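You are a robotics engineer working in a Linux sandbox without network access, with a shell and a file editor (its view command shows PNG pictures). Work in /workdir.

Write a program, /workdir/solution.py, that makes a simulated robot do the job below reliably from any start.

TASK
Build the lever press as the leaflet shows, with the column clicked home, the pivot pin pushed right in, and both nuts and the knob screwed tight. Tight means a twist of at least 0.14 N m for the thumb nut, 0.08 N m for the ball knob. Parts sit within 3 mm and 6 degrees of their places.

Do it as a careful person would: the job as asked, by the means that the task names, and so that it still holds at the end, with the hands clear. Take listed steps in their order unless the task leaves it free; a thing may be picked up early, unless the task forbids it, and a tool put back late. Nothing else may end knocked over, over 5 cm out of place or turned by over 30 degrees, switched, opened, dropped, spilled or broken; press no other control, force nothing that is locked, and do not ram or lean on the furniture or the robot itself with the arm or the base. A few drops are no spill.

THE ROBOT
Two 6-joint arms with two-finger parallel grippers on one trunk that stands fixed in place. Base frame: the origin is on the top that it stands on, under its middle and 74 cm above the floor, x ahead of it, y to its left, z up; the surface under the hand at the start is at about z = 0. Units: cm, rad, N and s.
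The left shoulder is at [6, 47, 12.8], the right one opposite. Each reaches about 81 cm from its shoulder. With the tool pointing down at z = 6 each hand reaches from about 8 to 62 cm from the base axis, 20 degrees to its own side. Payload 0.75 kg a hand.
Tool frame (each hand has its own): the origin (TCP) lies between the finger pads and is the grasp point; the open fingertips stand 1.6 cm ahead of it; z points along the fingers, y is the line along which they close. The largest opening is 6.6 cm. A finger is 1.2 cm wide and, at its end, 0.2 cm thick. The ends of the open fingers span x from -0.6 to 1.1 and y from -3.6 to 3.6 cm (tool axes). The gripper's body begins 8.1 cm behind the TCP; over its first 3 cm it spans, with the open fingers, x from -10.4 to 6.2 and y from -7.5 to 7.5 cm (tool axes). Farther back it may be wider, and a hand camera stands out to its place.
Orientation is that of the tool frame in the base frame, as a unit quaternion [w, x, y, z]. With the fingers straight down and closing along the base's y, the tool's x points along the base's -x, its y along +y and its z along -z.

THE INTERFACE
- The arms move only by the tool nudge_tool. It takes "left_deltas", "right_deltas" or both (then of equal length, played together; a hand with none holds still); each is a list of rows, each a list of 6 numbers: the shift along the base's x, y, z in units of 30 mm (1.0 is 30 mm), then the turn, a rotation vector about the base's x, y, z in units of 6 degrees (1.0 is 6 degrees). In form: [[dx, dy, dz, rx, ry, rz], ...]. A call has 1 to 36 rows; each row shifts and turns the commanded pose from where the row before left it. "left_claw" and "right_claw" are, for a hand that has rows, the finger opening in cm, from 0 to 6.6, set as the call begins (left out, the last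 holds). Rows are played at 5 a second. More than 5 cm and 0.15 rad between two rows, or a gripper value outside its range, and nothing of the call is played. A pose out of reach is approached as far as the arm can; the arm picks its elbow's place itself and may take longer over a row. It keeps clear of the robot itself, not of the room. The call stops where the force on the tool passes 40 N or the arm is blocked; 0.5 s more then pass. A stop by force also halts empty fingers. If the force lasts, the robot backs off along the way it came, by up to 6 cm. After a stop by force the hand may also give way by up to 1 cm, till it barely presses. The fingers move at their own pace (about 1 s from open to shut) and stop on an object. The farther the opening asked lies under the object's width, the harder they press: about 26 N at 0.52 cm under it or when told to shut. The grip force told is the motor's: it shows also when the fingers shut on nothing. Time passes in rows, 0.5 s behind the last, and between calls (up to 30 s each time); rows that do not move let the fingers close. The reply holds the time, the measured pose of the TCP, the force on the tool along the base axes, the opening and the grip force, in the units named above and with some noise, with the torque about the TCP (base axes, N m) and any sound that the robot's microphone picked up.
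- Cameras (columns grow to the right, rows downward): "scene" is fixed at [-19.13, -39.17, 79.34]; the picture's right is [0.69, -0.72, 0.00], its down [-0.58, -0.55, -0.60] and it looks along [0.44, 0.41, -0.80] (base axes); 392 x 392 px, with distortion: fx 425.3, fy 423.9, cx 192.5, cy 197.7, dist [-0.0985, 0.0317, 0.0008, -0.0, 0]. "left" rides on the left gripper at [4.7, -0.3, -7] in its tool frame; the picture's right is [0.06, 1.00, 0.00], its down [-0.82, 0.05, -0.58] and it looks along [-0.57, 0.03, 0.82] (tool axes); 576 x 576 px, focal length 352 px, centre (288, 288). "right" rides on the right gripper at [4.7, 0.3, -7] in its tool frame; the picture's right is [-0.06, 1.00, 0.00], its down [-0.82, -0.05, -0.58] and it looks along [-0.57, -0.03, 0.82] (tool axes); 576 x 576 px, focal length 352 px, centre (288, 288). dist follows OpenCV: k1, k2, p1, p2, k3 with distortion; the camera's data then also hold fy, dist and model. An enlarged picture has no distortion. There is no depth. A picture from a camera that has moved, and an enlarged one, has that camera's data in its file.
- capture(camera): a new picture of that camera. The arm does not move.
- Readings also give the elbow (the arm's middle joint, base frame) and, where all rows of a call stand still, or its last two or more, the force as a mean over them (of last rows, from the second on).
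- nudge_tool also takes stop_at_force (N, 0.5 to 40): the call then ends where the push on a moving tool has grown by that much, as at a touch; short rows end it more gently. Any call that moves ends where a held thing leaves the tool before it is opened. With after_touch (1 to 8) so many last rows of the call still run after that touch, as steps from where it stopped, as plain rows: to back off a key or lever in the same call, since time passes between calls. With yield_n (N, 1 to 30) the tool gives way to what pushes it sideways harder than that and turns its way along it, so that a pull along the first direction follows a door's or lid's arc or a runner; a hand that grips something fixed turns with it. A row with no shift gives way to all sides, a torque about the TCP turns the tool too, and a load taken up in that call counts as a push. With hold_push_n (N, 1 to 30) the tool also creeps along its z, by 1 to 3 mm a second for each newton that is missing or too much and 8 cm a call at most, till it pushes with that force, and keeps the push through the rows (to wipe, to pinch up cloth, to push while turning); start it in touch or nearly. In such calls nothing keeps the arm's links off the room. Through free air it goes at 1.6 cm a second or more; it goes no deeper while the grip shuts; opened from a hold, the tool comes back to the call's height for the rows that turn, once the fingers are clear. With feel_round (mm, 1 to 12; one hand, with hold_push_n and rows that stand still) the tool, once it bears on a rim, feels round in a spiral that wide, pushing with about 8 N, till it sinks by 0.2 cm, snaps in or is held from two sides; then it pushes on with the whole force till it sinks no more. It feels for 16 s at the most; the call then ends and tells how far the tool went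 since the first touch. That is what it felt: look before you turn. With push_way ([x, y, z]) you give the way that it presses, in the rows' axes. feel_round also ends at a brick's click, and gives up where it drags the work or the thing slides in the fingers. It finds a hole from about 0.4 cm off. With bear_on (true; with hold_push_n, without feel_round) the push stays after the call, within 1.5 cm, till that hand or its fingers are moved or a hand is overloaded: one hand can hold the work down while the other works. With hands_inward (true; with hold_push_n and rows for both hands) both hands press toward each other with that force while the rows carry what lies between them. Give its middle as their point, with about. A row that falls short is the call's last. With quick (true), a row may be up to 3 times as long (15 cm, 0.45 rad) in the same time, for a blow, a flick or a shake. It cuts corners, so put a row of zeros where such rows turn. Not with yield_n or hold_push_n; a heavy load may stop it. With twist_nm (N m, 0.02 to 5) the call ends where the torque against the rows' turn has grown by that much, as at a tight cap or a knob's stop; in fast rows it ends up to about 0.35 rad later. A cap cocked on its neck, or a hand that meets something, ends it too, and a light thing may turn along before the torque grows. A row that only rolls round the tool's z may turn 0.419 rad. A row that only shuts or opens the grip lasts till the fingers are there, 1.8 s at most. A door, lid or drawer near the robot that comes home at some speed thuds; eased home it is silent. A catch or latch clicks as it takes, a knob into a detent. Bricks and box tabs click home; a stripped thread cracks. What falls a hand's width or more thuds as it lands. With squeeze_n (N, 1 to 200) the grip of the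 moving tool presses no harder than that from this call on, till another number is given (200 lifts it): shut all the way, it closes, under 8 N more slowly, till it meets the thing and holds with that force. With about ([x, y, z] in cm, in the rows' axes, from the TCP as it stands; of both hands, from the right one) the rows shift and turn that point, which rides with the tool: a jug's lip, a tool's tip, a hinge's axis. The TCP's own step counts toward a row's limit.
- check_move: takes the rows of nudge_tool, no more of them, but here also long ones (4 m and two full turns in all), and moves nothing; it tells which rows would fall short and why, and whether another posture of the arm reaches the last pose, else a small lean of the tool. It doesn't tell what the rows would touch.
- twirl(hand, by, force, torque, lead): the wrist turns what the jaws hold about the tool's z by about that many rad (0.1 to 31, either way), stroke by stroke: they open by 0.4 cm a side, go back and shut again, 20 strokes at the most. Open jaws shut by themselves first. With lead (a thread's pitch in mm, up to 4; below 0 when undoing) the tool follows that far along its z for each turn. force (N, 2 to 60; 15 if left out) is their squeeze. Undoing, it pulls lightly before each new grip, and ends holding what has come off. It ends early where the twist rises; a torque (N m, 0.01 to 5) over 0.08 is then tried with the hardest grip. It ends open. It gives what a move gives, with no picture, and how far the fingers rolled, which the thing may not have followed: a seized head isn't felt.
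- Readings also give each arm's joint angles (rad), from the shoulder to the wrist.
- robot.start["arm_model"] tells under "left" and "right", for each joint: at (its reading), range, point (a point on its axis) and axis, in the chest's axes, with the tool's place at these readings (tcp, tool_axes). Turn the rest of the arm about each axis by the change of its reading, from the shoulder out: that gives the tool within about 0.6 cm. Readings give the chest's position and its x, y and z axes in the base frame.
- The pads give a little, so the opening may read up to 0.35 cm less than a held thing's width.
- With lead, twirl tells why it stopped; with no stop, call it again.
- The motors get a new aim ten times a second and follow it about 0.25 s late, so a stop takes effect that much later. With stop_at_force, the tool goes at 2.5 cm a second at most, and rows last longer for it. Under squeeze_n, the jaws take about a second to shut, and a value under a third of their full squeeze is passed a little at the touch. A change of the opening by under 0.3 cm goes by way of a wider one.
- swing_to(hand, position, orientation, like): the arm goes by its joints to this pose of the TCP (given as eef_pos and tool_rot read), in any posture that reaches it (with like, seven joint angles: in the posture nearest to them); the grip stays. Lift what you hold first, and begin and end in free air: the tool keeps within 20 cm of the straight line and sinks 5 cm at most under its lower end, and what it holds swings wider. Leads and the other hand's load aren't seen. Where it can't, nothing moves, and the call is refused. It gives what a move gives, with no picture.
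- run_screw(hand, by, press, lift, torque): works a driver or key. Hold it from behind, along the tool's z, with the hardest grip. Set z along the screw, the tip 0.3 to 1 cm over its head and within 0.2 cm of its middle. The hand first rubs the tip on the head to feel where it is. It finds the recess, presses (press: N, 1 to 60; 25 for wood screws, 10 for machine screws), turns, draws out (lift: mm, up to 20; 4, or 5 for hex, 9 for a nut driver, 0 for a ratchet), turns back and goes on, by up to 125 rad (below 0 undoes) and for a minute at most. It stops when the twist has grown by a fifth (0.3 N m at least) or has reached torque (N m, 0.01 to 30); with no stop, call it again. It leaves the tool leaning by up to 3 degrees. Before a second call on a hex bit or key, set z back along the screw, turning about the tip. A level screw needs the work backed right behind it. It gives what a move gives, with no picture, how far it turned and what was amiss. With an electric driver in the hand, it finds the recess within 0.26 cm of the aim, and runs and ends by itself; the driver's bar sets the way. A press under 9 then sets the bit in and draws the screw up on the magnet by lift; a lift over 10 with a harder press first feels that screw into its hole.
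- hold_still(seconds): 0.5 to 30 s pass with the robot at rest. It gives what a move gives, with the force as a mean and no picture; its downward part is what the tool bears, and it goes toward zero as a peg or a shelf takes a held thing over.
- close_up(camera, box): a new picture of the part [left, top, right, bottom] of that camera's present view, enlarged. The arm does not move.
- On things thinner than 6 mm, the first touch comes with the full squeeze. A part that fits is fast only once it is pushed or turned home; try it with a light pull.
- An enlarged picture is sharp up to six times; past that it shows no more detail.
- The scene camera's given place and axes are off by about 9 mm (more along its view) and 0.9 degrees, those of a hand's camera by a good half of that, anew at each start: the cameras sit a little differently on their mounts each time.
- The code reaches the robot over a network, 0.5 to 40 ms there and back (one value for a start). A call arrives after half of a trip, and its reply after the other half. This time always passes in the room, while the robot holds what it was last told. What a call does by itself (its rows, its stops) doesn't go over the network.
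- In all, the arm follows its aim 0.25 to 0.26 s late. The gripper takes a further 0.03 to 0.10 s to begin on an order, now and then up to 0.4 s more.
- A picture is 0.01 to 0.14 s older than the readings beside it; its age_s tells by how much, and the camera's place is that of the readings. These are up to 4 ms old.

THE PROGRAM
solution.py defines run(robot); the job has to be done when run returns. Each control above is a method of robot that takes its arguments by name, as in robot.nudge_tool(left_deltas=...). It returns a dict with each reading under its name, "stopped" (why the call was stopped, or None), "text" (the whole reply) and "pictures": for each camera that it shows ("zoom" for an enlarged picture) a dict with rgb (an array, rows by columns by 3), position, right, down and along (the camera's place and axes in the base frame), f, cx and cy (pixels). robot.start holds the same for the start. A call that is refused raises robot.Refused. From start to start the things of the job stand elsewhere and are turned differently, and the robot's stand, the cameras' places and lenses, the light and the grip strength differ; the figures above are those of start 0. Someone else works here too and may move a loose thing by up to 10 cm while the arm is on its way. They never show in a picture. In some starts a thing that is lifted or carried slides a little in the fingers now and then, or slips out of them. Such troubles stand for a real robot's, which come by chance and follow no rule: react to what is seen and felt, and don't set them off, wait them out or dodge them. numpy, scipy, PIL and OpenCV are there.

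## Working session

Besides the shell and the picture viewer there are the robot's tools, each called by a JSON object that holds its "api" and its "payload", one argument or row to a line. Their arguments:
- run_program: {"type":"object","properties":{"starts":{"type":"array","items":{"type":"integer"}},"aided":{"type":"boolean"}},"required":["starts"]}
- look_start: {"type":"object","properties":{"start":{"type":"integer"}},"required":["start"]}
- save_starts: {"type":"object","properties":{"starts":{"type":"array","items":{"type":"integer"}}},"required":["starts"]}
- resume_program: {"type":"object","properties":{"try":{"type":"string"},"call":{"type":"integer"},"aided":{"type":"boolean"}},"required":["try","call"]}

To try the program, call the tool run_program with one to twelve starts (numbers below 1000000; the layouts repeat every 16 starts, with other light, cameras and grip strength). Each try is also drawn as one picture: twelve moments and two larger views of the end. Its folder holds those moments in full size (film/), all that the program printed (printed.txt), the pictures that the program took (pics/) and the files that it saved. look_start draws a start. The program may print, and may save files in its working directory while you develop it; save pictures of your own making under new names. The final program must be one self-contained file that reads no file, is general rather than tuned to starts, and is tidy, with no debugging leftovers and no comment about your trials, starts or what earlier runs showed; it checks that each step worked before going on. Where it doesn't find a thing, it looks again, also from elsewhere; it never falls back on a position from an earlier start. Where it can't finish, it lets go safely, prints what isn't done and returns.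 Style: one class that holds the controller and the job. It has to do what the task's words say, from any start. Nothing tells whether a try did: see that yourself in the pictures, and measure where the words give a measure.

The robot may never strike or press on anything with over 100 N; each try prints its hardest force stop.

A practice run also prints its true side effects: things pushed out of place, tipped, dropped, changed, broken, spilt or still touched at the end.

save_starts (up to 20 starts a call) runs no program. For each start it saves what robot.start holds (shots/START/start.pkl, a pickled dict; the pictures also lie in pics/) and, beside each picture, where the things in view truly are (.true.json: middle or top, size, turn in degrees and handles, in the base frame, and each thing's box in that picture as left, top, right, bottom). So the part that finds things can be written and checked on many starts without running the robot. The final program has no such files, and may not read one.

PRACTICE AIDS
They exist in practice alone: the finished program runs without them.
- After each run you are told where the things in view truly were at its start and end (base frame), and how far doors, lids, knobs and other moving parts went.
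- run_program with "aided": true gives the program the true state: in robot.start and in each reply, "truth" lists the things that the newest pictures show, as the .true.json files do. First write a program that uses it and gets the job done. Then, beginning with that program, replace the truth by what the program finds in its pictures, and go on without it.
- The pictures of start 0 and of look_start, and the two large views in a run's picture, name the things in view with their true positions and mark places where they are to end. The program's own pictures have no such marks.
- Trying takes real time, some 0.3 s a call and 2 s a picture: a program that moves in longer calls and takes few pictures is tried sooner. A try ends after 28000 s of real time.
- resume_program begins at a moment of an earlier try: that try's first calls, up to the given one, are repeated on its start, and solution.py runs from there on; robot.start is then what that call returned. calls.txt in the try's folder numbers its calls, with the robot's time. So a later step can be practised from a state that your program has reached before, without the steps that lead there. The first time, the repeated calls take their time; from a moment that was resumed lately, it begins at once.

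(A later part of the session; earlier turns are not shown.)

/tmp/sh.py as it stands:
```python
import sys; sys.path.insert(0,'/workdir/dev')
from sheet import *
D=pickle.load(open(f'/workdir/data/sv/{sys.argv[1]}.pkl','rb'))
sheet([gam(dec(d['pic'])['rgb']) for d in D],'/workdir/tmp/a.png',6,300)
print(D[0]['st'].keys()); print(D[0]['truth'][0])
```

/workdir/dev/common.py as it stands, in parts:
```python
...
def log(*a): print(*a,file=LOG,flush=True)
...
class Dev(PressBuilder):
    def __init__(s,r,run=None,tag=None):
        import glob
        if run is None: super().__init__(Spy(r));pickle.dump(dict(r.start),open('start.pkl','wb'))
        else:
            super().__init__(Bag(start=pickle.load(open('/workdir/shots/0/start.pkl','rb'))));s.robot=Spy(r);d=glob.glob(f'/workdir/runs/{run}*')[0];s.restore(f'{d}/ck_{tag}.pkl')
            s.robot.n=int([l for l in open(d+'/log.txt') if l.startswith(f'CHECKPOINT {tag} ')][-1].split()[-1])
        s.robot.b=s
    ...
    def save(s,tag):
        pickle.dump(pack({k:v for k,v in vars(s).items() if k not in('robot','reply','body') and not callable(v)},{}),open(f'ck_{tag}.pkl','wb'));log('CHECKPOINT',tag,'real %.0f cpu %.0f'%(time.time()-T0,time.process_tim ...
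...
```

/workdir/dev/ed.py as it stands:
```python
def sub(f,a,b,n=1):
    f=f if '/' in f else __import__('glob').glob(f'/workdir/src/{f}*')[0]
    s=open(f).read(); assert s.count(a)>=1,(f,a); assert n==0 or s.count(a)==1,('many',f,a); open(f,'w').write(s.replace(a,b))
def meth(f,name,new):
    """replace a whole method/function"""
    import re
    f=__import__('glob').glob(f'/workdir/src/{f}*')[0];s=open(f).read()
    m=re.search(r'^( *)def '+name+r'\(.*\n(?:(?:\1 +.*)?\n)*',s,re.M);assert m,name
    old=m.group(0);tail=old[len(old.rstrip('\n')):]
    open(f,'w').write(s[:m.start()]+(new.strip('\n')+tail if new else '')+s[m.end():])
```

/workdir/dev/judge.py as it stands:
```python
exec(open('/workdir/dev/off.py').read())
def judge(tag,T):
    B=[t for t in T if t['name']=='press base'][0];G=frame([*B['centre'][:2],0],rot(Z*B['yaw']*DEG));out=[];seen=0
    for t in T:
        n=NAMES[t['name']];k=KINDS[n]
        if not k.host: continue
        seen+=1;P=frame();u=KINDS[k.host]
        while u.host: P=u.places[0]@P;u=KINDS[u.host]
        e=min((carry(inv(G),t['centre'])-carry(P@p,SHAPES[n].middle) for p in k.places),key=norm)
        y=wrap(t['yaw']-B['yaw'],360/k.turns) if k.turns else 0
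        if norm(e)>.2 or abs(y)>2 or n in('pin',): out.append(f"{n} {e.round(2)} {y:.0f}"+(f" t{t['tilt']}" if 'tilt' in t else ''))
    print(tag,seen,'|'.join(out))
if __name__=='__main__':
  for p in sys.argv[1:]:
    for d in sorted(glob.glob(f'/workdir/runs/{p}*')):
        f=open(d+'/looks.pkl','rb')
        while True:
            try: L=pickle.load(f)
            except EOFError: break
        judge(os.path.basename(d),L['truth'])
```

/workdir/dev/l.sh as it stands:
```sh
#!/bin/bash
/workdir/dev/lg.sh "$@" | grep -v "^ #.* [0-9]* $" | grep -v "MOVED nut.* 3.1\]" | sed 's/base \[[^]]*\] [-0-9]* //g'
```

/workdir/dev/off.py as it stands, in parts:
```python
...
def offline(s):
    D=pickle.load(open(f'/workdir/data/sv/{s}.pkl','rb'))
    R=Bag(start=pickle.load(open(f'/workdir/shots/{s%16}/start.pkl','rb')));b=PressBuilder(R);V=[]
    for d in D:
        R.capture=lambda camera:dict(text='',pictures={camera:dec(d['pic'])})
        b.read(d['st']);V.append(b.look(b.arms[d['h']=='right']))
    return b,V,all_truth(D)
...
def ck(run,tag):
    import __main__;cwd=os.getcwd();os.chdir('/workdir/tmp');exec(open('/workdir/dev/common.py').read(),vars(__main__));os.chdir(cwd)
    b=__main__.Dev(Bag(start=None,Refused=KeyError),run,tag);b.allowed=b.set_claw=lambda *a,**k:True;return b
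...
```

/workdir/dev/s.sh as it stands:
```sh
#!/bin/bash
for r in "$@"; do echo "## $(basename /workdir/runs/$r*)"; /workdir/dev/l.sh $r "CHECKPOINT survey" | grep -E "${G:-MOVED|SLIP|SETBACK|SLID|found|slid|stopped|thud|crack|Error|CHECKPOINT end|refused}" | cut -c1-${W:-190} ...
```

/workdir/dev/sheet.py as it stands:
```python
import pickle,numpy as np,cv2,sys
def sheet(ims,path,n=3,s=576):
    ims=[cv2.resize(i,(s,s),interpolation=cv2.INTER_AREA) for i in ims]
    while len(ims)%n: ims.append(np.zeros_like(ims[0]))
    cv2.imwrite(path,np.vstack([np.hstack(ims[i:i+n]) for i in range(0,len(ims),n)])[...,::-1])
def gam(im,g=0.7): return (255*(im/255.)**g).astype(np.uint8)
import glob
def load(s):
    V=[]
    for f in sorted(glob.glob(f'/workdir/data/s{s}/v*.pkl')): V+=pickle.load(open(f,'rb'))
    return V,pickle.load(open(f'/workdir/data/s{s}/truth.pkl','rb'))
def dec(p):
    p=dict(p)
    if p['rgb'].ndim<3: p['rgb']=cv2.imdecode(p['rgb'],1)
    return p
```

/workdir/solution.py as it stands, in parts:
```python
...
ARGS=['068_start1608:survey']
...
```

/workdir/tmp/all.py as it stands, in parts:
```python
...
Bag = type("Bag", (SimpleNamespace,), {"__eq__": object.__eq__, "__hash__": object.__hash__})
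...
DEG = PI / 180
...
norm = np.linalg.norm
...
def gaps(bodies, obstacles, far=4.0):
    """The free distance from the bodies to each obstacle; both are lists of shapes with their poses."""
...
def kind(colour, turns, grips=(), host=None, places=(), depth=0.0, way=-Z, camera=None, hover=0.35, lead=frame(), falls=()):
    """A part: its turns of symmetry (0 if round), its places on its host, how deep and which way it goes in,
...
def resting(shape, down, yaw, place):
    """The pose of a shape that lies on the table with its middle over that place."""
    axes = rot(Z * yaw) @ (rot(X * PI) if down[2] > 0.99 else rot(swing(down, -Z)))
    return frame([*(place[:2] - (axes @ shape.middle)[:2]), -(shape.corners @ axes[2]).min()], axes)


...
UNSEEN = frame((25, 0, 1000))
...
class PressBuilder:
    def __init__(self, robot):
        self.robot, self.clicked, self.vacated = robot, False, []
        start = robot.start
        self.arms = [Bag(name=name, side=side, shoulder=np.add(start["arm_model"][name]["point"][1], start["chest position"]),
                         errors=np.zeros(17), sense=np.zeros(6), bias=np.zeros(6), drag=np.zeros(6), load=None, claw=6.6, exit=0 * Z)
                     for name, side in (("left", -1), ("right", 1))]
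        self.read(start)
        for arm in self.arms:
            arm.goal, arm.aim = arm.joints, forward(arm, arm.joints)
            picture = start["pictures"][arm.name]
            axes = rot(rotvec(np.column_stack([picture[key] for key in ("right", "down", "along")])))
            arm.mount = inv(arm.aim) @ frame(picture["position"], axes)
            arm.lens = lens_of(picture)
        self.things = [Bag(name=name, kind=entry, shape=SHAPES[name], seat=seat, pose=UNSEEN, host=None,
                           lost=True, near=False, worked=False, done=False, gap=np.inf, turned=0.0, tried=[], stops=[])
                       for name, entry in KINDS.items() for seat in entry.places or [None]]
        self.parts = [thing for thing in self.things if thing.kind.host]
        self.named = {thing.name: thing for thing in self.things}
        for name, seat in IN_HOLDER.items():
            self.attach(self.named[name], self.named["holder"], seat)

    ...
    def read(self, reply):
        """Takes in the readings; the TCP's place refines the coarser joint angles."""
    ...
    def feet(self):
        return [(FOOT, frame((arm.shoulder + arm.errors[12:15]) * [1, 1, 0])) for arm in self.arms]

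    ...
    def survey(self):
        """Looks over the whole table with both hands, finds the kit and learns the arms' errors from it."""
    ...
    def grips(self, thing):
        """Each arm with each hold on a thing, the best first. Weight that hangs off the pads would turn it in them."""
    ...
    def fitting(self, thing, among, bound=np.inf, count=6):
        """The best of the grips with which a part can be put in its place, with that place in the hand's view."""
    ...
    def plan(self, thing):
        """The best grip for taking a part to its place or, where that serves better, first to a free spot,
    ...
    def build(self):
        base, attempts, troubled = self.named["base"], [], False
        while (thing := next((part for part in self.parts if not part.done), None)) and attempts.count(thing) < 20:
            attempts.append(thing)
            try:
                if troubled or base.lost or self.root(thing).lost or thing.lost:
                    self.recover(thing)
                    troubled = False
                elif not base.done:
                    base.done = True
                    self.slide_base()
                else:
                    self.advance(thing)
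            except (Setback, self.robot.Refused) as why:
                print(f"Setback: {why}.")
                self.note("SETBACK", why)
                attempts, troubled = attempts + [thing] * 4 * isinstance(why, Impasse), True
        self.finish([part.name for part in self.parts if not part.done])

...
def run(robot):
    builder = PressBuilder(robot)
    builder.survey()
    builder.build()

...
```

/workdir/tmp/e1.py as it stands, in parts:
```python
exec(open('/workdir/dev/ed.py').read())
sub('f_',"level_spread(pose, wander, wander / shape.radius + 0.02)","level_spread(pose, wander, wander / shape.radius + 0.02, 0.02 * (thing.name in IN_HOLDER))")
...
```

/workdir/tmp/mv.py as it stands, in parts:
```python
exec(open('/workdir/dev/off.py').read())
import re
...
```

{"api": "resume_program", "payload": {
  "try": "068_start1608",
  "call": 48
}}

```text
start 1608: the program ran to its end; ended at 86 s after 45 calls; force stops 0; side effects: none; picture: runs/069_start1608/film.png
truly, at the start (base frame, cm): press base middle [24.8, -3.5, 1.9], turned -140.0 degrees; die plate middle [2.9, 8.7, 0.5], turned -82.0 degrees; brass nest middle [25.8, 11.7, 1.2], turned -42.0 degrees; press head middle [44.5, 26.4, 4.4], turned 67.0 degrees; guide bush middle [40.8, -33.6, 1.9], turned 152.0 degrees; return spring middle [39.8, -29.2, 1.1], turned 167.0 degrees; steel ram middle [34.4, -18.3, 5.2], turned -84.0 degrees; finger guard middle [34.9, -23.4, 3.4], turned -84.0 degrees; red lever middle [21.9, -23.7, 1.6], turned -136.0 degrees; pivot pin middle [8.7, -30.2, 0.9], turned -73.0 degrees; thumb nut middle [12.2, 30.8, 0.7], turned -29.0 degrees; square column middle [27.2, 21.6, 5.6], turned -48.0 degrees; ball knob middle [22.4, -36.2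, 1.4], turned 164.0 degrees; wooden holder middle [34.7, -20.9, 1.5], turned -84.0 degrees; leaflet middle [55.1, -4.5, 13.3], turned -89.0 degrees
truly, at the end (base frame, cm): press base middle [24.8, -3.5, 1.9], turned -140.0 degrees; die plate middle [2.9, 8.7, 0.5], turned -82.0 degrees; brass nest middle [25.8, 11.7, 1.2], turned -42.0 degrees; press head middle [44.5, 26.4, 4.4], turned 67.0 degrees; guide bush middle [40.8, -33.6, 1.9], turned 152.0 degrees; return spring middle [39.8, -29.2, 1.1], turned 167.0 degrees; steel ram middle [34.4, -18.3, 5.2], turned -84.0 degrees; finger guard middle [34.9, -23.4, 3.4], turned -84.0 degrees; red lever middle [21.9, -23.7, 1.6], turned -136.0 degrees; pivot pin middle [8.7, -30.2, 0.9], turned -73.0 degrees; thumb nut middle [12.2, 30.8, 0.7], turned -29.0 degrees; square column middle [27.2, 21.6, 5.6], turned -48.0 degrees; ball knob middle [22.4, -36.2, 1.4], turned 164.0 degrees; wooden holder middle [34.7, -20.9, 1.5], turned -84.0 degrees
```

```bash
cd /workdir && grep RES runs/069*/log.txt | cut -c1-200
```

```text
RES 30 0 r 11.02 h 0.63 off 0 0 [(7, 'every row is in reach'), (7, 'every row is in reach')] 3.68
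RES 30 0 r 11.04 h 0.63 off -15 3 [(8, 'every row is in reach'), (8, [('8', '0.5')])] 3.68
RES 40 0 r 10.95 h 0.70 off 0 0 [(7, 'every row is in reach'), (7, 'every row is in reach')] 3.68
RES 40 0 r 10.96 h 0.70 off 16 0 [(7, 'every row is in reach'), (7, 'every row is in reach')] 3.68
RES 40 0 r 10.96 h 0.70 off -15 0 [(8, 'every row is in reach'), (8, 'every row is in reach')] 3.68
RES 40 0 r 11.01 h 0.70 off -31 inf [(8, [('8', '0.6')])] 3.68
RES 40 0 r 11.09 h 0.70 off -46 inf [(9, [('9', '2.1')])] 3.68
RES 30 5.6 r 11.37 h 0.63 off 0 0 [(7, 'every row is in reach'), (7, 'every row is in reach')] 3.68
RES 30 5.6 r 11.37 h 0.63 off -15 0 [(8, 'every row is in reach'), (8, 'every row is in reach')] 3.68
RES 30 5.6 r 11.38 h 0.63 off -30 inf [(8, [('8', '0.7')])] 3.68
RES 30 10.4 r 11.67 h 0.63 off 0 0 [(7, 'every row is in reach'), (7, 'every row is in reach')] 3.68
RES 30 10.4 r 11.66 h 0.63 off 15 0 [(7, 'every row is in reach'), (7, 'every row is in reach')] 3.68
RES 30 10.4 r 11.67 h 0.63 off -14 0 [(8, 'every row is in reach'), (8, 'every row is in reach')] 3.68
RES 30 10.4 r 11.64 h 0.63 off -29 3 [(8, 'every row is in reach'), (8, [('8', '1.4')])] 3.68
RES 40 5.6 r 11.30 h 0.70 off 0 0 [(7, 'every row is in reach'), (7, 'every row is in reach')] 3.68
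RES 40 5.6 r 11.30 h 0.70 off 15 0 [(7, 'every row is in reach'), (7, 'every row is in reach')] 3.68
RES 40 5.6 r 11.30 h 0.70 off -15 0 [(8, 'every row is in reach'), (8, 'every row is in reach')] 3.68
RES 40 5.6 r 11.31 h 0.70 off -30 3 [(8, 'every row is in reach'), (8, [('8', '1.2')])] 3.68
RES 40 5.6 r 11.33 h 0.70 off -45 inf [(9, [('9', '1.7')])] 3.68
RES 40 10.4 r 11.60 h 0.70 off 0 0 [(7, 'every row is in reach'), (7, 'every row is in reach')] 3.68
RES 40 10.4 r 11.59 h 0.70 off 15 0 [(7, 'every row is in reach'), (7, 'every row is in reach')] 3.68
RES 40 10.4 r 11.59 h 0.70 off -14 0 [(8, 'every row is in reach'), (8, 'every row is in reach')] 3.68
RES 40 10.4 r 11.57 h 0.70 off -29 3 [(8, 'every row is in reach'), (8, [('8', '0.5')])] 3.68
RES 40 10.4 r 11.54 h 0.70 off -44 inf [(9, [('9', '1.3')])] 3.68
RES 40 10.4 r 11.51 h 0.70 off -59 inf [(9, [('6', '5.0')])] 3.68
```

```bash
cd /workdir && cat > tmp/q.py <<'E'
exec(open('/workdir/dev/off.py').read())
for r in ['068_start1608','068_start1624','068_start1640']:
    b=ck(r,'survey');a=b.arms[0];t=min(b.parts,key=lambda t:norm(t.pose[:3,3]-a.shoulder))
    print(r,b.parts.index(t),[round(g.cost,1) for g in b.fitting(t,b.grips(t))])
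E
python3 tmp/q.py;  dev/l.sh 065_start104 | grep -E "=====|SETBACK|MOVED|found" | cut -c1-170 | sed -n 14,60p
```

```text
068_start1608 2 []
068_start1624 2 []
068_start1640 1 [np.float64(3.2), np.float64(5.0)]
 found truly [40.8, -33.6, 1.9] yaw 152.0 tilt 0 believed tilt 0
 found knob 0.79 [22.19 -36.19 1.35] [-0. -0. 1.]
 found truly [22.4, -36.2, 1.4] yaw 164.0 tilt 0 believed tilt 0
 found plate 0.75 [2.84 8.85 0.5] [-0. 0. 1.]
 found truly [2.9, 8.7, 0.5] yaw -82.0 tilt 0 believed tilt 0
 found column 0.63 [27.12 21.79 5.62] [-0. -0. 1.]
 found truly [27.2, 21.6, 5.6] yaw -48.0 tilt 0 believed tilt 0
 found pin 0.63 [8.56 -30.28 0.87] [0. -0. 1.]
 found truly [8.7, -30.2, 0.9] yaw -73.0 tilt 90 believed tilt 0
 found nut 0.71 [12.09 31. 0.7] [-0. -0. 1.]
 found truly [12.2, 30.8, 0.7] yaw -29.0 tilt 0 believed tilt 0
 found nut 0.69 [8.75 35.87 0.7] [-0. -0. 1.]
 found truly [8.8, 35.6, 0.7] yaw -19.0 tilt 0 believed tilt 0
 ===== plate left 7.8 (1, -30) [0. 0. 1. 11. 9. -0.] False
 ===== plate left 2.7 (0, 0) False False
 ===== nut left 1.9 (0, 0) False False
 ===== nut left 7.9 (0, 30) [0. 0. 1. 11. 6. -0.] False
 ===== nut right 2.0 (0, 0) False False
 ===== nest left 2.3 (0, 0) False False
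 ===== guard right 2.4 (0, 0) False False
 ===== column left 0.5 (0, 0) False False
 ===== head left 3.2 (0, -8) False False
 ===== bush right 4.8 (0, 0) False False
 ===== spring right 1.7 (0, 0) False False
 ===== ram right 1.2 (0, -8) False False
 ===== lever right 2.7 (0, 8) False False
 ===== pin right 2.8 (0, 16) False False
 ===== tamp right 8 [0. -2.46 1.]
 ===== knob right 0.4 (0, 0) False False
 ===== tamp right 8 [0. -2.46 1.]
```

```bash
cd /workdir && cat > dev/ft.py <<'E'
def run(robot):
    b=Dev(robot,*ARGS[0].split(':'));globals()['CAP']=9000;keep={u:u.pose for u in b.things}
    for name in ARGS[1:]:
        t=b.named[name];old=keep[t];a=b.arms[0];foot=b.feet()[0];out=[]
        for u in b.parts: u.pose=b.named[u.kind.host].pose@u.seat if b.parts.index(u)<b.parts.index(t) else UNSEEN
        for k,ang in enumerate(range(-20,146,20)):
            for r in np.arange(9,25,.1):
                P=resting(t.shape,-Z,1.1*k,foot[1][:3,3]+r*np.array([np.cos(ang*DEG),a.side*np.sin(ang*DEG),0]))
                if gaps([(t.shape,P)],[foot])[0]>-.1: break
            t.pose=P;n=b.robot.n
            try: p=b.plan(t);res='%.1f/%d c%.0f'%(p.hold.rank,p.hold.tilt,p.cost)
            except Setback: res='NONE'
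            out.append(f'{ang}:r{r:.1f} {res} n{b.robot.n-n}')
        log('RES',name,' | '.join(out))
E
python3 build.py ft 068_start1608:survey nut nest pin spring bush knob plate
```

```text
(no output)
```

{"api": "resume_program", "payload": {
  "try": "068_start1608",
  "call": 48
}}

```text
start 1608: the program ran to its end; ended at 1081 s after 7181 calls; force stops 0; side effects: none; picture: runs/070_start1608/film.png
truly, at the start (base frame, cm): press base middle [24.8, -3.5, 1.9], turned -140.0 degrees; die plate middle [2.9, 8.7, 0.5], turned -82.0 degrees; brass nest middle [25.8, 11.7, 1.2], turned -42.0 degrees; press head middle [44.5, 26.4, 4.4], turned 67.0 degrees; guide bush middle [40.8, -33.6, 1.9], turned 152.0 degrees; return spring middle [39.8, -29.2, 1.1], turned 167.0 degrees; steel ram middle [34.4, -18.3, 5.2], turned -84.0 degrees; finger guard middle [34.9, -23.4, 3.4], turned -84.0 degrees; red lever middle [21.9, -23.7, 1.6], turned -136.0 degrees; pivot pin middle [8.7, -30.2, 0.9], turned -73.0 degrees; thumb nut middle [12.2, 30.8, 0.7], turned -29.0 degrees; square column middle [27.2, 21.6, 5.6], turned -48.0 degrees; ball knob middle [22.4, -36.2, 1.4], turned 164.0 degrees; wooden holder middle [34.7, -20.9, 1.5], turned -84.0 degrees; leaflet middle [55.1, -4.5, 13.3], turned -89.0 degrees
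truly, at the end (base frame, cm): press base middle [24.8, -3.5, 1.9], turned -140.0 degrees; die plate middle [2.9, 8.7, 0.5], turned -82.0 degrees; brass nest middle [25.8, 11.7, 1.2], turned -42.0 degrees; press head middle [44.5, 26.4, 4.4], turned 67.0 degrees; guide bush middle [40.8, -33.6, 1.9], turned 152.0 degrees; return spring middle [39.8, -29.2, 1.1], turned 167.0 degrees; steel ram middle [34.4, -18.3, 5.2], turned -84.0 degrees; finger guard middle [34.9, -23.4, 3.4], turned -84.0 degrees; red lever middle [21.9, -23.7, 1.6], turned -136.0 degrees; pivot pin middle [8.7, -30.2, 0.9], turned -73.0 degrees; thumb nut middle [12.2, 30.8, 0.7], turned -29.0 degrees; square column middle [27.2, 21.6, 5.6], turned -48.0 degrees; ball knob middle [22.4, -36.2, 1.4], turned 164.0 degrees; wooden holder middle [34.7, -20.9, 1.5], turned -84.0 degrees
```

```bash
cd /workdir && grep RES runs/070*/log.txt
```

```text
RES nut -20:r11.8 0.0/40 c10 n32 | 0:r11.2 0.0/40 c14 n44 | 20:r11.9 0.0/30 c7 n47 | 40:r11.3 0.0/40 c14 n48 | 60:r11.6 0.0/40 c11 n42 | 80:r11.4 0.0/40 c10 n44 | 100:r11.4 0.0/40 c11 n44 | 120:r11.6 0.0/40 c10 n44 | 140:r11.3 5.6/40 c19 n178
RES nest -20:r11.9 1.0/40 c9 n62 | 0:r12.2 0.0/40 c10 n72 | 20:r12.7 10.4/40 c18 n124 | 40:r12.3 7.6/40 c19 n86 | 60:r12.6 1.0/40 c13 n114 | 80:r12.4 1.0/40 c13 n120 | 100:r12.4 0.0/40 c7 n63 | 120:r12.5 1.0/40 c12 n99 | 140:r12.1 5.6/40 c14 n37
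RES pin -20:r11.8 1.0/30 c11 n25 | 0:r12.2 0.0/30 c8 n27 | 20:r12.0 0.0/30 c12 n43 | 40:r12.7 NONE n8 | 60:r13.2 11.4/30 c21 n25 | 80:r12.1 0.0/40 c15 n37 | 100:r12.7 0.0/16 c7 n34 | 120:r12.4 1.0/30 c14 n29 | 140:r12.7 10.4/40 c25 n23
RES spring -20:r11.8 0.0/40 c9 n74 | 0:r11.1 0.0/40 c12 n112 | 20:r11.8 0.0/40 c9 n102 | 40:r11.1 1.0/40 c15 n108 | 60:r11.5 0.0/30 c8 n72 | 80:r11.2 0.0/40 c9 n74 | 100:r11.3 0.0/40 c9 n86 | 120:r11.5 0.0/40 c9 n83 | 140:r11.1 10.4/40 c21 n320
RES bush -20:r11.7 2.0/30 c15 n370 | 0:r11.0 7.6/30 c20 n287 | 20:r11.7 2.0/30 c15 n373 | 40:r11.0 7.6/40 c20 n299 | 60:r11.3 1.0/40 c14 n293 | 80:r11.2 1.0/30 c13 n262 | 100:r11.2 12.4/30 c19 n334 | 120:r11.4 2.0/30 c16 n321 | 140:r11.0 12.4/40 c27 n745
RES knob -20:r12.0 0.0/30 c5 n37 | 0:r11.5 0.0/40 c9 n46 | 20:r12.2 0.0/30 c5 n48 | 40:r11.5 0.0/40 c9 n52 | 60:r11.9 0.0/30 c6 n54 | 80:r11.7 0.0/30 c6 n46 | 100:r11.5 0.0/40 c9 n54 | 120:r11.9 0.0/30 c6 n50 | 140:r11.3 10.4/40 c21 n136
RES plate -20:r12.9 1.0/-50 c15 n41 | 0:r14.9 0.0/16 c5 n65 | 20:r14.1 1.0/30 c7 n115 | 40:r14.9 0.0/30 c7 n94 | 60:r15.4 1.0/0 c6 n102 | 80:r14.8 1.0/30 c7 n122 | 100:r15.1 0.0/8 c4 n69 | 120:r13.2 1.0/16 c10 n96 | 140:r14.8 1.0/16 c7 n88
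```

```bash
cd /workdir && python3 - <<'E'
exec(open('/workdir/dev/ed.py').read())
sub('h_','''        base, attempts, troubled = self.named["base"], [], False
''','''        """Fits the parts in the leaflet's order, and picks itself up after each setback."""
        base, attempts, surveyed, troubled = self.named["base"], [], False, False
''')
sub('h_','''                if troubled or base.lost''','''                if not surveyed:
                    self.survey()
                    surveyed = True
                elif troubled or base.lost''')
sub('h_','except (Setback, self.robot.Refused) as why','except self.troubles as why',0)
sub('h_','''    builder = PressBuilder(robot)
    builder.survey()
    builder.build()''','''    PressBuilder(robot).build()''')
sub('e_','''        start = robot.start
''','''        self.troubles = (Setback, robot.Refused, ValueError, cv2.error)  # The last two come of pictures that make no sense.
        start = robot.start
''')
E
python3 build.py
cat > dev/full.py <<'E'
def begin(robot):
    b=Dev(robot,*ARGS[0].split(':')) if ARGS else Dev(robot);sv=b.survey
    b.survey=lambda:ARGS or(sv(),b.save('survey'))
    b.troubles=b.troubles[:2]
    return b
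def go(b):
    try: b.build()
    except Exception: log(traceback.format_exc());print('CRASH')
    b.save('end')
def run(robot): go(begin(robot))
E
cp dev/full.py dev/sh.py; cat >> dev/sh.py <<'E'
def run(robot):
    b=begin(robot);st=b.stance;gr=b.grasp;todo=[t for t in b.parts if t.name in'nut nest bush spring pin knob plate'];least=5 if int(robot.start['left_eef_pos'][0]*100)%3==0 else 10
    def stance(arm,thing,hold,pose,**k):
        return Bag(cost=np.inf) if thing in todo and pose is thing.pose and hold.rank<least else st(arm,thing,hold,pose,**k)
    def grasp(t,p):
        if t in todo: todo.remove(t)
        gr(t,p)
    b.stance,b.grasp=stance,grasp;go(b)
E
python3 build.py sh
```

```text
UNUSED __init__
UNUSED run
```

{"api": "run_program", "payload": {
  "starts": [1601,1603,1606,1610,1614],
  "aided": true
}}

```text
start 1601: the program crashed; ended at 84 s after 48 calls; force stops 0; side effects: none; picture: runs/071_start1601/film.png
truly, at the start (base frame, cm): press base middle [33.9, -7.1, 1.9], turned 176.0 degrees; die plate middle [2.5, 29.0, 0.5], turned 61.0 degrees; brass nest middle [28.3, 6.7, 1.2], turned -10.0 degrees; press head middle [33.1, 12.4, 4.4], turned -179.0 degrees; guide bush middle [37.3, -43.3, 1.9], turned -3.0 degrees; return spring middle [4.5, -9.6, 1.1], turned 3.0 degrees; steel ram middle [38.4, -21.0, 5.2], turned -78.0 degrees; finger guard middle [39.5, -26.1, 3.4], turned -78.0 degrees; pivot pin middle [9.9, -27.2, 0.9], turned -121.0 degrees; thumb nut middle [12.4, 21.3, 0.7], turned 103.0 degrees; thumb nut middle [33.2, 38.7, 0.7], turned -145.0 degrees; square column middle [34.3, 18.6, 5.6], turned -95.0 degrees; ball knob middle [7.9, -34.4, 1.4], turned 15.0 degrees; wooden holder middle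 [39.0, -23.5, 1.5], turned -78.0 degrees; leaflet middle [55.7, -3.4, 13.3], turned -89.0 degrees
truly, at the end (base frame, cm): press base middle [33.9, -7.1, 1.9], turned 176.0 degrees; die plate middle [2.5, 29.0, 0.5], turned 61.0 degrees; brass nest middle [28.3, 6.7, 1.2], turned -10.0 degrees; press head middle [33.1, 12.4, 4.4], turned -179.0 degrees; guide bush middle [37.3, -43.3, 1.9], turned -3.0 degrees; return spring middle [4.5, -9.6, 1.1], turned 3.0 degrees; steel ram middle [38.4, -21.0, 5.2], turned -78.0 degrees; finger guard middle [39.5, -26.1, 3.4], turned -78.0 degrees; red lever middle [24.5, -23.6, 1.6], turned 55.0 degrees; pivot pin middle [9.9, -27.2, 0.9], turned -121.0 degrees; thumb nut middle [12.4, 21.3, 0.7], turned 103.0 degrees; thumb nut middle [33.2, 38.7, 0.7], turned -145.0 degrees; square column middle [34.3, 18.6, 5.6], turned -95.0 degrees; wooden holder middle [39.0, -23.5, 1.5], turned -78.0 degrees
CRASH
Traceback (most recent call last):
  File "solution.py", line 2133, in run
    b.stance,b.grasp=stance,grasp;go(b)
                                  ~~^^^
  File "solution.py", line 2124, in go
    b.save('end')
    ~~~~~~^^^^^^^
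  File "solution.py", line 2098, in save
    pickle.dump(pack({k:v for k,v in vars(s).items() if k not in('robot','reply','body') and not callable(v)},{}),open(f'ck_{tag}.pkl','wb'));log('CHECKPOINT',tag,'real %.0f cpu %.0f'%(time.time()-T0,time.process_time()),s.robot.n)
    ~~~~~~~~~~~^^^^^^^^^^^^^^^^^^^^^^^^^^^^^^^^^^^^^^^^^^^^^^^^^^^^^^^^^^^^^^^^^^^^^^^^^^^^^^^^^^^^^^^^^^^^^^^^^^^^^^^^^^^^^^^^^^^^^^^^^^^^^^
_pickle.PicklingError: Can't pickle <class '<run_path>.Setback'>: import of module '<run_path>' failed

start 1603: the program crashed; ended at 84 s after 48 calls; force stops 0; side effects: none; picture: runs/071_start1603/film.png
truly, at the start (base frame, cm): press base middle [26.6, 3.0, 1.9], turned 35.0 degrees; die plate middle [52.4, 38.6, 0.5], turned -81.0 degrees; brass nest middle [18.0, 17.9, 1.2], turned 136.0 degrees; press head middle [28.3, 42.1, 4.4], turned -55.0 degrees; guide bush middle [21.6, -37.0, 1.9], turned 160.0 degrees; return spring middle [23.3, -10.5, 1.1], turned 138.0 degrees; steel ram middle [37.9, -18.7, 5.2], turned -76.0 degrees; finger guard middle [39.2, -23.8, 3.4], turned -76.0 degrees; red lever middle [29.5, -17.4, 1.6], turned -96.0 degrees; pivot pin middle [34.7, -33.7, 0.9], turned -102.0 degrees; thumb nut middle [13.0, 17.5, 0.7], turned -90.0 degrees; thumb nut middle [7.1, 31.1, 0.7], turned 5.0 degrees; square column middle [47.4, 25.2, 5.6], turned -121.0 degrees; ball knob middle [13.4, -33.8, 1.4], turned 43.0 degrees; wooden holder middle [38.5, -21.2, 1.5], turned -76.0 degrees; leaflet middle [58.2, -4.1, 13.3], turned -93.0 degrees
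truly, at the end (base frame, cm): press base middle [26.6, 3.0, 1.9], turned 35.0 degrees; die plate middle [52.4, 38.6, 0.5], turned -81.0 degrees; brass nest middle [18.0, 17.9, 1.2], turned 136.0 degrees; press head middle [28.3, 42.1, 4.4], turned -55.0 degrees; guide bush middle [21.6, -37.0, 1.9], turned 160.0 degrees; return spring middle [23.3, -10.5, 1.1], turned 138.0 degrees; steel ram middle [37.9, -18.7, 5.2], turned -76.0 degrees; finger guard middle [39.2, -23.8, 3.4], turned -76.0 degrees; red lever middle [29.5, -17.4, 1.6], turned -96.0 degrees; pivot pin middle [34.7, -33.7, 0.9], turned -102.0 degrees; thumb nut middle [13.0, 17.5, 0.7], turned -90.0 degrees; thumb nut middle [7.1, 31.1, 0.7], turned 5.0 degrees; square column middle [47.4, 25.2, 5.6], turned -121.0 degrees; ball knob middle [13.4, -33.8, 1.4], turned 43.0 degrees; wooden holder middle [38.5, -21.2, 1.5], turned -76.0 degrees
CRASH
Traceback (most recent call last):
  File "solution.py", line 2133, in run
    b.stance,b.grasp=stance,grasp;go(b)
                                  ~~^^^
  File "solution.py", line 2124, in go
    b.save('end')
    ~~~~~~^^^^^^^
  File "solution.py", line 2098, in save
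    pickle.dump(pack({k:v for k,v in vars(s).items() if k not in('robot','reply','body') and not callable(v)},{}),open(f'ck_{tag}.pkl','wb'));log('CHECKPOINT',tag,'real %.0f cpu %.0f'%(time.time()-T0,time.process_time()),s.robot.n)
    ~~~~~~~~~~~^^^^^^^^^^^^^^^^^^^^^^^^^^^^^^^^^^^^^^^^^^^^^^^^^^^^^^^^^^^^^^^^^^^^^^^^^^^^^^^^^^^^^^^^^^^^^^^^^^^^^^^^^^^^^^^^^^^^^^^^^^^^^^
_pickle.PicklingError: Can't pickle <class '<run_path>.Setback'>: import of module '<run_path>' failed

start 1606: the program crashed; ended at 83 s after 48 calls; force stops 0; side effects: none; picture: runs/071_start1606/film.png
truly, at the start (base frame, cm): press base middle [20.5, -0.4, 1.9], turned -158.0 degrees; die plate middle [-10.9, 36.6, 0.5], turned -156.0 degrees; brass nest middle [2.9, 28.4, 1.2], turned 47.0 degrees; press head middle [20.1, 24.3, 4.4], turned -96.0 degrees; guide bush middle [16.6, 11.7, 1.9], turned 119.0 degrees; return spring middle [40.9, -31.6, 1.1], turned 106.0 degrees; steel ram middle [30.5, -14.8, 5.2], turned -104.0 degrees; finger guard middle [29.3, -19.9, 3.4], turned -104.0 degrees; red lever middle [8.3, -17.8, 1.6], turned 180.0 degrees; pivot pin middle [11.6, -26.8, 0.9], turned -89.0 degrees; thumb nut middle [11.2, 21.1, 0.7], turned -106.0 degrees; thumb nut middle [25.0, 37.3, 0.7], turned 78.0 degrees; square column middle [26.6, 30.1, 5.6], turned -61.0 degrees; ball knob middle [-0.1, -30.7, 1.4], turned -52.0 degrees; wooden holder middle [29.9, -17.4, 1.5], turned -104.0 degrees; leaflet middle [46.4, 4.8, 13.3], turned -89.0 degrees
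truly, at the end (base frame, cm): press base middle [20.5, -0.4, 1.9], turned -158.0 degrees; die plate middle [-10.9, 36.6, 0.5], turned -156.0 degrees; brass nest middle [2.9, 28.4, 1.2], turned 47.0 degrees; press head middle [20.1, 24.3, 4.4], turned -96.0 degrees; guide bush middle [16.6, 11.7, 1.9], turned 119.0 degrees; return spring middle [40.9, -31.6, 1.1], turned 106.0 degrees; steel ram middle [30.5, -14.8, 5.2], turned -104.0 degrees; finger guard middle [29.3, -19.9, 3.4], turned -104.0 degrees; red lever middle [8.3, -17.8, 1.6], turned 180.0 degrees; pivot pin middle [11.6, -26.8, 0.9], turned -89.0 degrees; thumb nut middle [11.2, 21.1, 0.7], turned -106.0 degrees; thumb nut middle [25.0, 37.3, 0.7], turned 78.0 degrees; square column middle [26.6, 30.1, 5.6], turned -61.0 degrees; ball knob middle [-0.1, -30.7, 1.4], turned -52.0 degrees; wooden holder middle [29.9, -17.4, 1.5], turned -104.0 degrees; leaflet middle [46.4, 4.8, 13.3], turned -89.0 degrees
CRASH
Traceback (most recent call last):
  File "solution.py", line 2133, in run
    b.stance,b.grasp=stance,grasp;go(b)
                                  ~~^^^
  File "solution.py", line 2124, in go
    b.save('end')
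    ~~~~~~^^^^^^^
  File "solution.py", line 2098, in save
    pickle.dump(pack({k:v for k,v in vars(s).items() if k not in('robot','reply','body') and not callable(v)},{}),open(f'ck_{tag}.pkl','wb'));log('CHECKPOINT',tag,'real %.0f cpu %.0f'%(time.time()-T0,time.process_time()),s.robot.n)
    ~~~~~~~~~~~^^^^^^^^^^^^^^^^^^^^^^^^^^^^^^^^^^^^^^^^^^^^^^^^^^^^^^^^^^^^^^^^^^^^^^^^^^^^^^^^^^^^^^^^^^^^^^^^^^^^^^^^^^^^^^^^^^^^^^^^^^^^^^
_pickle.PicklingError: Can't pickle <class '<run_path>.Setback'>: import of module '<run_path>' failed

start 1610: the program crashed; ended at 84 s after 48 calls; force stops 0; side effects: none; picture: runs/071_start1610/film.png
truly, at the start (base frame, cm): press base middle [16.0, 10.4, 1.9], turned -112.0 degrees; die plate middle [37.4, 9.6, 0.5], turned 56.0 degrees; brass nest middle [33.2, 35.3, 1.2], turned -86.0 degrees; press head middle [34.1, 24.1, 4.4], turned -87.0 degrees; guide bush middle [28.5, 1.5, 1.9], turned 5.0 degrees; return spring middle [30.7, -6.7, 1.1], turned -20.0 degrees; steel ram middle [40.1, -26.2, 5.2], turned -113.0 degrees; finger guard middle [38.1, -31.0, 3.4], turned -113.0 degrees; red lever middle [27.2, -16.6, 1.6], turned -112.0 degrees; pivot pin middle [16.4, -17.7, 0.9], turned -76.0 degrees; thumb nut middle [20.5, 33.4, 0.7], turned 73.0 degrees; thumb nut middle [20.2, 42.5, 0.7], turned 119.0 degrees; square column middle [43.0, 25.1, 5.6], turned -101.0 degrees; ball knob middle [25.1, -34.3, 1.4], turned -90.0 degrees; wooden holder middle [39.1, -28.6, 1.5], turned -113.0 degrees; leaflet middle [56.9, 5.3, 13.3], turned -93.0 degrees
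truly, at the end (base frame, cm): press base middle [16.0, 10.4, 1.9], turned -112.0 degrees; die plate middle [37.4, 9.6, 0.5], turned 56.0 degrees; brass nest middle [33.2, 35.3, 1.2], turned -86.0 degrees; press head middle [34.1, 24.1, 4.4], turned -87.0 degrees; guide bush middle [28.5, 1.5, 1.9], turned 5.0 degrees; return spring middle [30.7, -6.7, 1.1], turned -20.0 degrees; steel ram middle [40.1, -26.2, 5.2], turned -113.0 degrees; finger guard middle [38.1, -31.0, 3.4], turned -113.0 degrees; red lever middle [27.2, -16.6, 1.6], turned -112.0 degrees; pivot pin middle [16.4, -17.7, 0.9], turned -76.0 degrees; thumb nut middle [20.5, 33.4, 0.7], turned 73.0 degrees; thumb nut middle [20.2, 42.5, 0.7], turned 119.0 degrees; square column middle [43.0, 25.1, 5.6], turned -101.0 degrees; ball knob middle [25.1, -34.3, 1.4], turned -90.0 degrees; wooden holder middle [39.1, -28.6, 1.5], turned -113.0 degrees
CRASH
Traceback (most recent call last):
  File "solution.py", line 2133, in run
    b.stance,b.grasp=stance,grasp;go(b)
                                  ~~^^^
  File "solution.py", line 2124, in go
    b.save('end')
    ~~~~~~^^^^^^^
  File "solution.py", line 2098, in save
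    pickle.dump(pack({k:v for k,v in vars(s).items() if k not in('robot','reply','body') and not callable(v)},{}),open(f'ck_{tag}.pkl','wb'));log('CHECKPOINT',tag,'real %.0f cpu %.0f'%(time.time()-T0,time.process_time()),s.robot.n)
    ~~~~~~~~~~~^^^^^^^^^^^^^^^^^^^^^^^^^^^^^^^^^^^^^^^^^^^^^^^^^^^^^^^^^^^^^^^^^^^^^^^^^^^^^^^^^^^^^^^^^^^^^^^^^^^^^^^^^^^^^^^^^^^^^^^^^^^^^^
_pickle.PicklingError: Can't pickle <class '<run_path>.Setback'>: import of module '<run_path>' failed

start 1614: the program crashed; ended at 84 s after 48 calls; force stops 0; side effects: none; picture: runs/071_start1614/film.png
truly, at the start (base frame, cm): press base middle [15.7, -0.8, 1.9], turned -110.0 degrees; die plate middle [5.0, 23.1, 0.5], turned 88.0 degrees; brass nest middle [33.1, 5.7, 1.2], turned -58.0 degrees; press head middle [18.5, 41.1, 4.4], turned 39.0 degrees; return spring middle [17.5, -22.7, 1.1], turned -38.0 degrees; steel ram middle [32.9, -28.8, 5.2], turned -60.0 degrees; finger guard middle [35.5, -33.3, 3.4], turned -60.0 degrees; red lever middle [37.2, -8.4, 1.6], turned 154.0 degrees; pivot pin middle [12.1, -35.3, 0.9], turned -119.0 degrees; thumb nut middle [16.9, 19.5, 0.7], turned 35.0 degrees; thumb nut middle [21.9, 33.3, 0.7], turned 153.0 degrees; square column middle [37.1, 16.7, 5.6], turned -57.0 degrees; ball knob middle [20.6, -39.8, 1.4], turned -175.0 degrees; wooden holder middle [34.2, -31.0, 1.5], turned -60.0 degrees; leaflet middle [56.4, -2.8, 13.3], turned -90.0 degrees
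truly, at the end (base frame, cm): press base middle [15.7, -0.8, 1.9], turned -110.0 degrees; die plate middle [5.0, 23.1, 0.5], turned 88.0 degrees; brass nest middle [33.1, 5.7, 1.2], turned -58.0 degrees; press head middle [18.5, 41.1, 4.4], turned 39.0 degrees; guide bush middle [7.6, -21.2, 1.9], turned -52.0 degrees; return spring middle [17.5, -22.7, 1.1], turned -38.0 degrees; steel ram middle [32.9, -28.8, 5.2], turned -60.0 degrees; finger guard middle [35.5, -33.3, 3.4], turned -60.0 degrees; red lever middle [37.2, -8.4, 1.6], turned 154.0 degrees; pivot pin middle [12.1, -35.3, 0.9], turned -119.0 degrees; thumb nut middle [16.9, 19.5, 0.7], turned 35.0 degrees; thumb nut middle [21.9, 33.3, 0.7], turned 153.0 degrees; square column middle [37.1, 16.7, 5.6], turned -57.0 degrees; ball knob middle [20.6, -39.8, 1.4], turned -175.0 degrees; wooden holder middle [34.2, -31.0, 1.5], turned -60.0 degrees
CRASH
Traceback (most recent call last):
  File "solution.py", line 2133, in run
    b.stance,b.grasp=stance,grasp;go(b)
                                  ~~^^^
  File "solution.py", line 2124, in go
    b.save('end')
    ~~~~~~^^^^^^^
  File "solution.py", line 2098, in save
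    pickle.dump(pack({k:v for k,v in vars(s).items() if k not in('robot','reply','body') and not callable(v)},{}),open(f'ck_{tag}.pkl','wb'));log('CHECKPOINT',tag,'real %.0f cpu %.0f'%(time.time()-T0,time.process_time()),s.robot.n)
    ~~~~~~~~~~~^^^^^^^^^^^^^^^^^^^^^^^^^^^^^^^^^^^^^^^^^^^^^^^^^^^^^^^^^^^^^^^^^^^^^^^^^^^^^^^^^^^^^^^^^^^^^^^^^^^^^^^^^^^^^^^^^^^^^^^^^^^^^^
_pickle.PicklingError: Can't pickle <class '<run_path>.Setback'>: import of module '<run_path>' failed
```

```bash
cd /workdir && python3 dev/judge.py 071; G="=====|SETBACK|SLIP|SLID|MOVED|Error" N=60 W=110 dev/s.sh 071_start1601 071_start1603
```

```text
071_start1601 13 plate [ 33.34 -33.82  -1.4 ] 65 t0|nest [  6.05 -13.38  -1.36] -6 t0|head [  4.91 -19.4  -10.4 ] 5 t0|bush [ -6.42  35.87 -10.35] 0 t0|spring [ 28.65   4.54 -13.6 ] 0 t0|ram [-5.96 13.55 -6.8 ] 0 t0|guard [-13.36  18.56  -1.  ] -74 t0|pin [ 25.84  22.48 -17.1 ] 63 t90|nut [ 22.93 -23.63  -2.4 ] 0 t0|nut [  3.39 -42.44  -2.4 ] 0 t0|column [  7.39 -25.67  -1.42] -1 t0|knob [ 17.38  29.05 -18.75] 0 t0|lever [  7.23  17.12 -16.8 ] -121 t0
071_start1603 13 plate [41.05 14.36 -1.4 ] 64 t0|nest [ 1.   17.14 -1.36] -79 t0|head [ 26.57  31.05 -10.4 ] -90 t0|bush [-27.54 -29.9  -10.35] 0 t0|spring [-10.95  -9.17 -13.6 ] 0 t0|ram [ -3.69 -24.26  -6.8 ] 0 t0|guard [-11.5  -29.18  -1.  ] 69 t0|lever [-10.33 -18.37 -16.8 ] -131 t0|pin [-11.12 -33.96 -17.1 ] -137 t90|nut [-3.32 16.48 -2.4 ] 0 t0|nut [-0.36 31.   -2.4 ] 0 t0|column [35.77  6.25 -1.42] 24 t0|knob [-38.57 -22.57 -18.75] 0 t0
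071_start1606 13 plate [ 14.75 -46.07  -1.4 ] 2 t0|nest [  5.03 -33.3   -1.36] 25 t0|head [ -6.13 -23.05 -10.4 ] 62 t0|bush [ -1.42 -12.68 -10.35] 0 t0|spring [ -7.73  36.57 -13.6 ] 0 t0|ram [-4.38 17.1  -6.8 ] 0 t0|guard [-7.3  21.38 -1.  ] 54 t0|lever [ 16.83  11.56 -16.8 ] -22 t0|pin [ 21.44  21.89 -17.1 ] 69 t90|nut [  0.07 -20.22  -2.4 ] 0 t0|nut [-18.79 -30.07  -2.4 ] 0 t0|column [-11.08 -25.99  -1.42] 7 t0|knob [ 23.8   20.38 -18.75] 0 t0
071_start1610 13 plate [-7.77 20.14 -1.4 ] -12 t0|nest [-30.03   6.62  -1.37] 26 t0|head [-16.73  11.65 -10.4 ] 25 t0|bush [  3.07  14.92 -10.35] 0 t0|spring [  9.85  20.04 -13.6 ] 0 t0|ram [24.41 36.06 -6.8 ] 0 t0|guard [23.66 36.   -1.  ] -1 t0|lever [ 19.84  20.5  -16.8 ] 0 t0|pin [ 29.2   11.65 -17.1 ] 36 t90|nut [-23.51  -1.24  -2.4 ] 0 t0|nut [-31.84  -4.93  -2.4 ] 0 t0|column [-17.74  19.53  -1.42] 11 t0|knob [ 31.39  25.18 -18.75] 0 t0
071_start1614 13 plate [-19.3  -18.23  -1.4 ] 18 t0|nest [-12.56  14.13  -1.36] 52 t0|head [-37.58 -11.7  -10.4 ] 149 t0|spring [ 19.46   9.18 -13.6 ] 0 t0|ram [19.93 25.74 -6.8 ] 0 t0|guard [17.32 29.72 -1.  ] 50 t0|lever [ -1.21  22.8  -16.8 ] -96 t0|pin [ 36.95   9.17 -17.1 ] -9 t90|nut [-19.99  -2.62  -2.4 ] 0 t0|nut [-34.66  -2.64  -2.4 ] 0 t0|column [-17.76  14.12  -1.42] -37 t0|knob [ 28.32  17.94 -18.75] 0 t0|bush [ 21.44  -0.63 -10.35] 0 t0
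## 071_start1601
## 071_start1603
```

```bash
cd /workdir && sed -i "s/not in('robot','reply','body')/not in('robot','reply','body','troubles')/; s#Bag(start=pickle.load(open('/workdir/shots/0/start.pkl','rb')))#Bag(Refused=r.Refused,start=pickle.load(open('/workdir/shots/0/start.pkl','rb')))#" dev/common.py && sed -i "s#R=Bag(start=#R=Bag(Refused=KeyError,start=#" dev/off.py && python3 - <<'E'
exec(open('/workdir/dev/off.py').read())
b=ck('068_start1608','survey');os.chdir('tmp');b.save('x');print('ok',b.troubles)
E
python3 build.py sh
```

```text
ok (<class '__main__.Setback'>, <class 'KeyError'>, <class 'ValueError'>, <class 'cv2.error'>)
```

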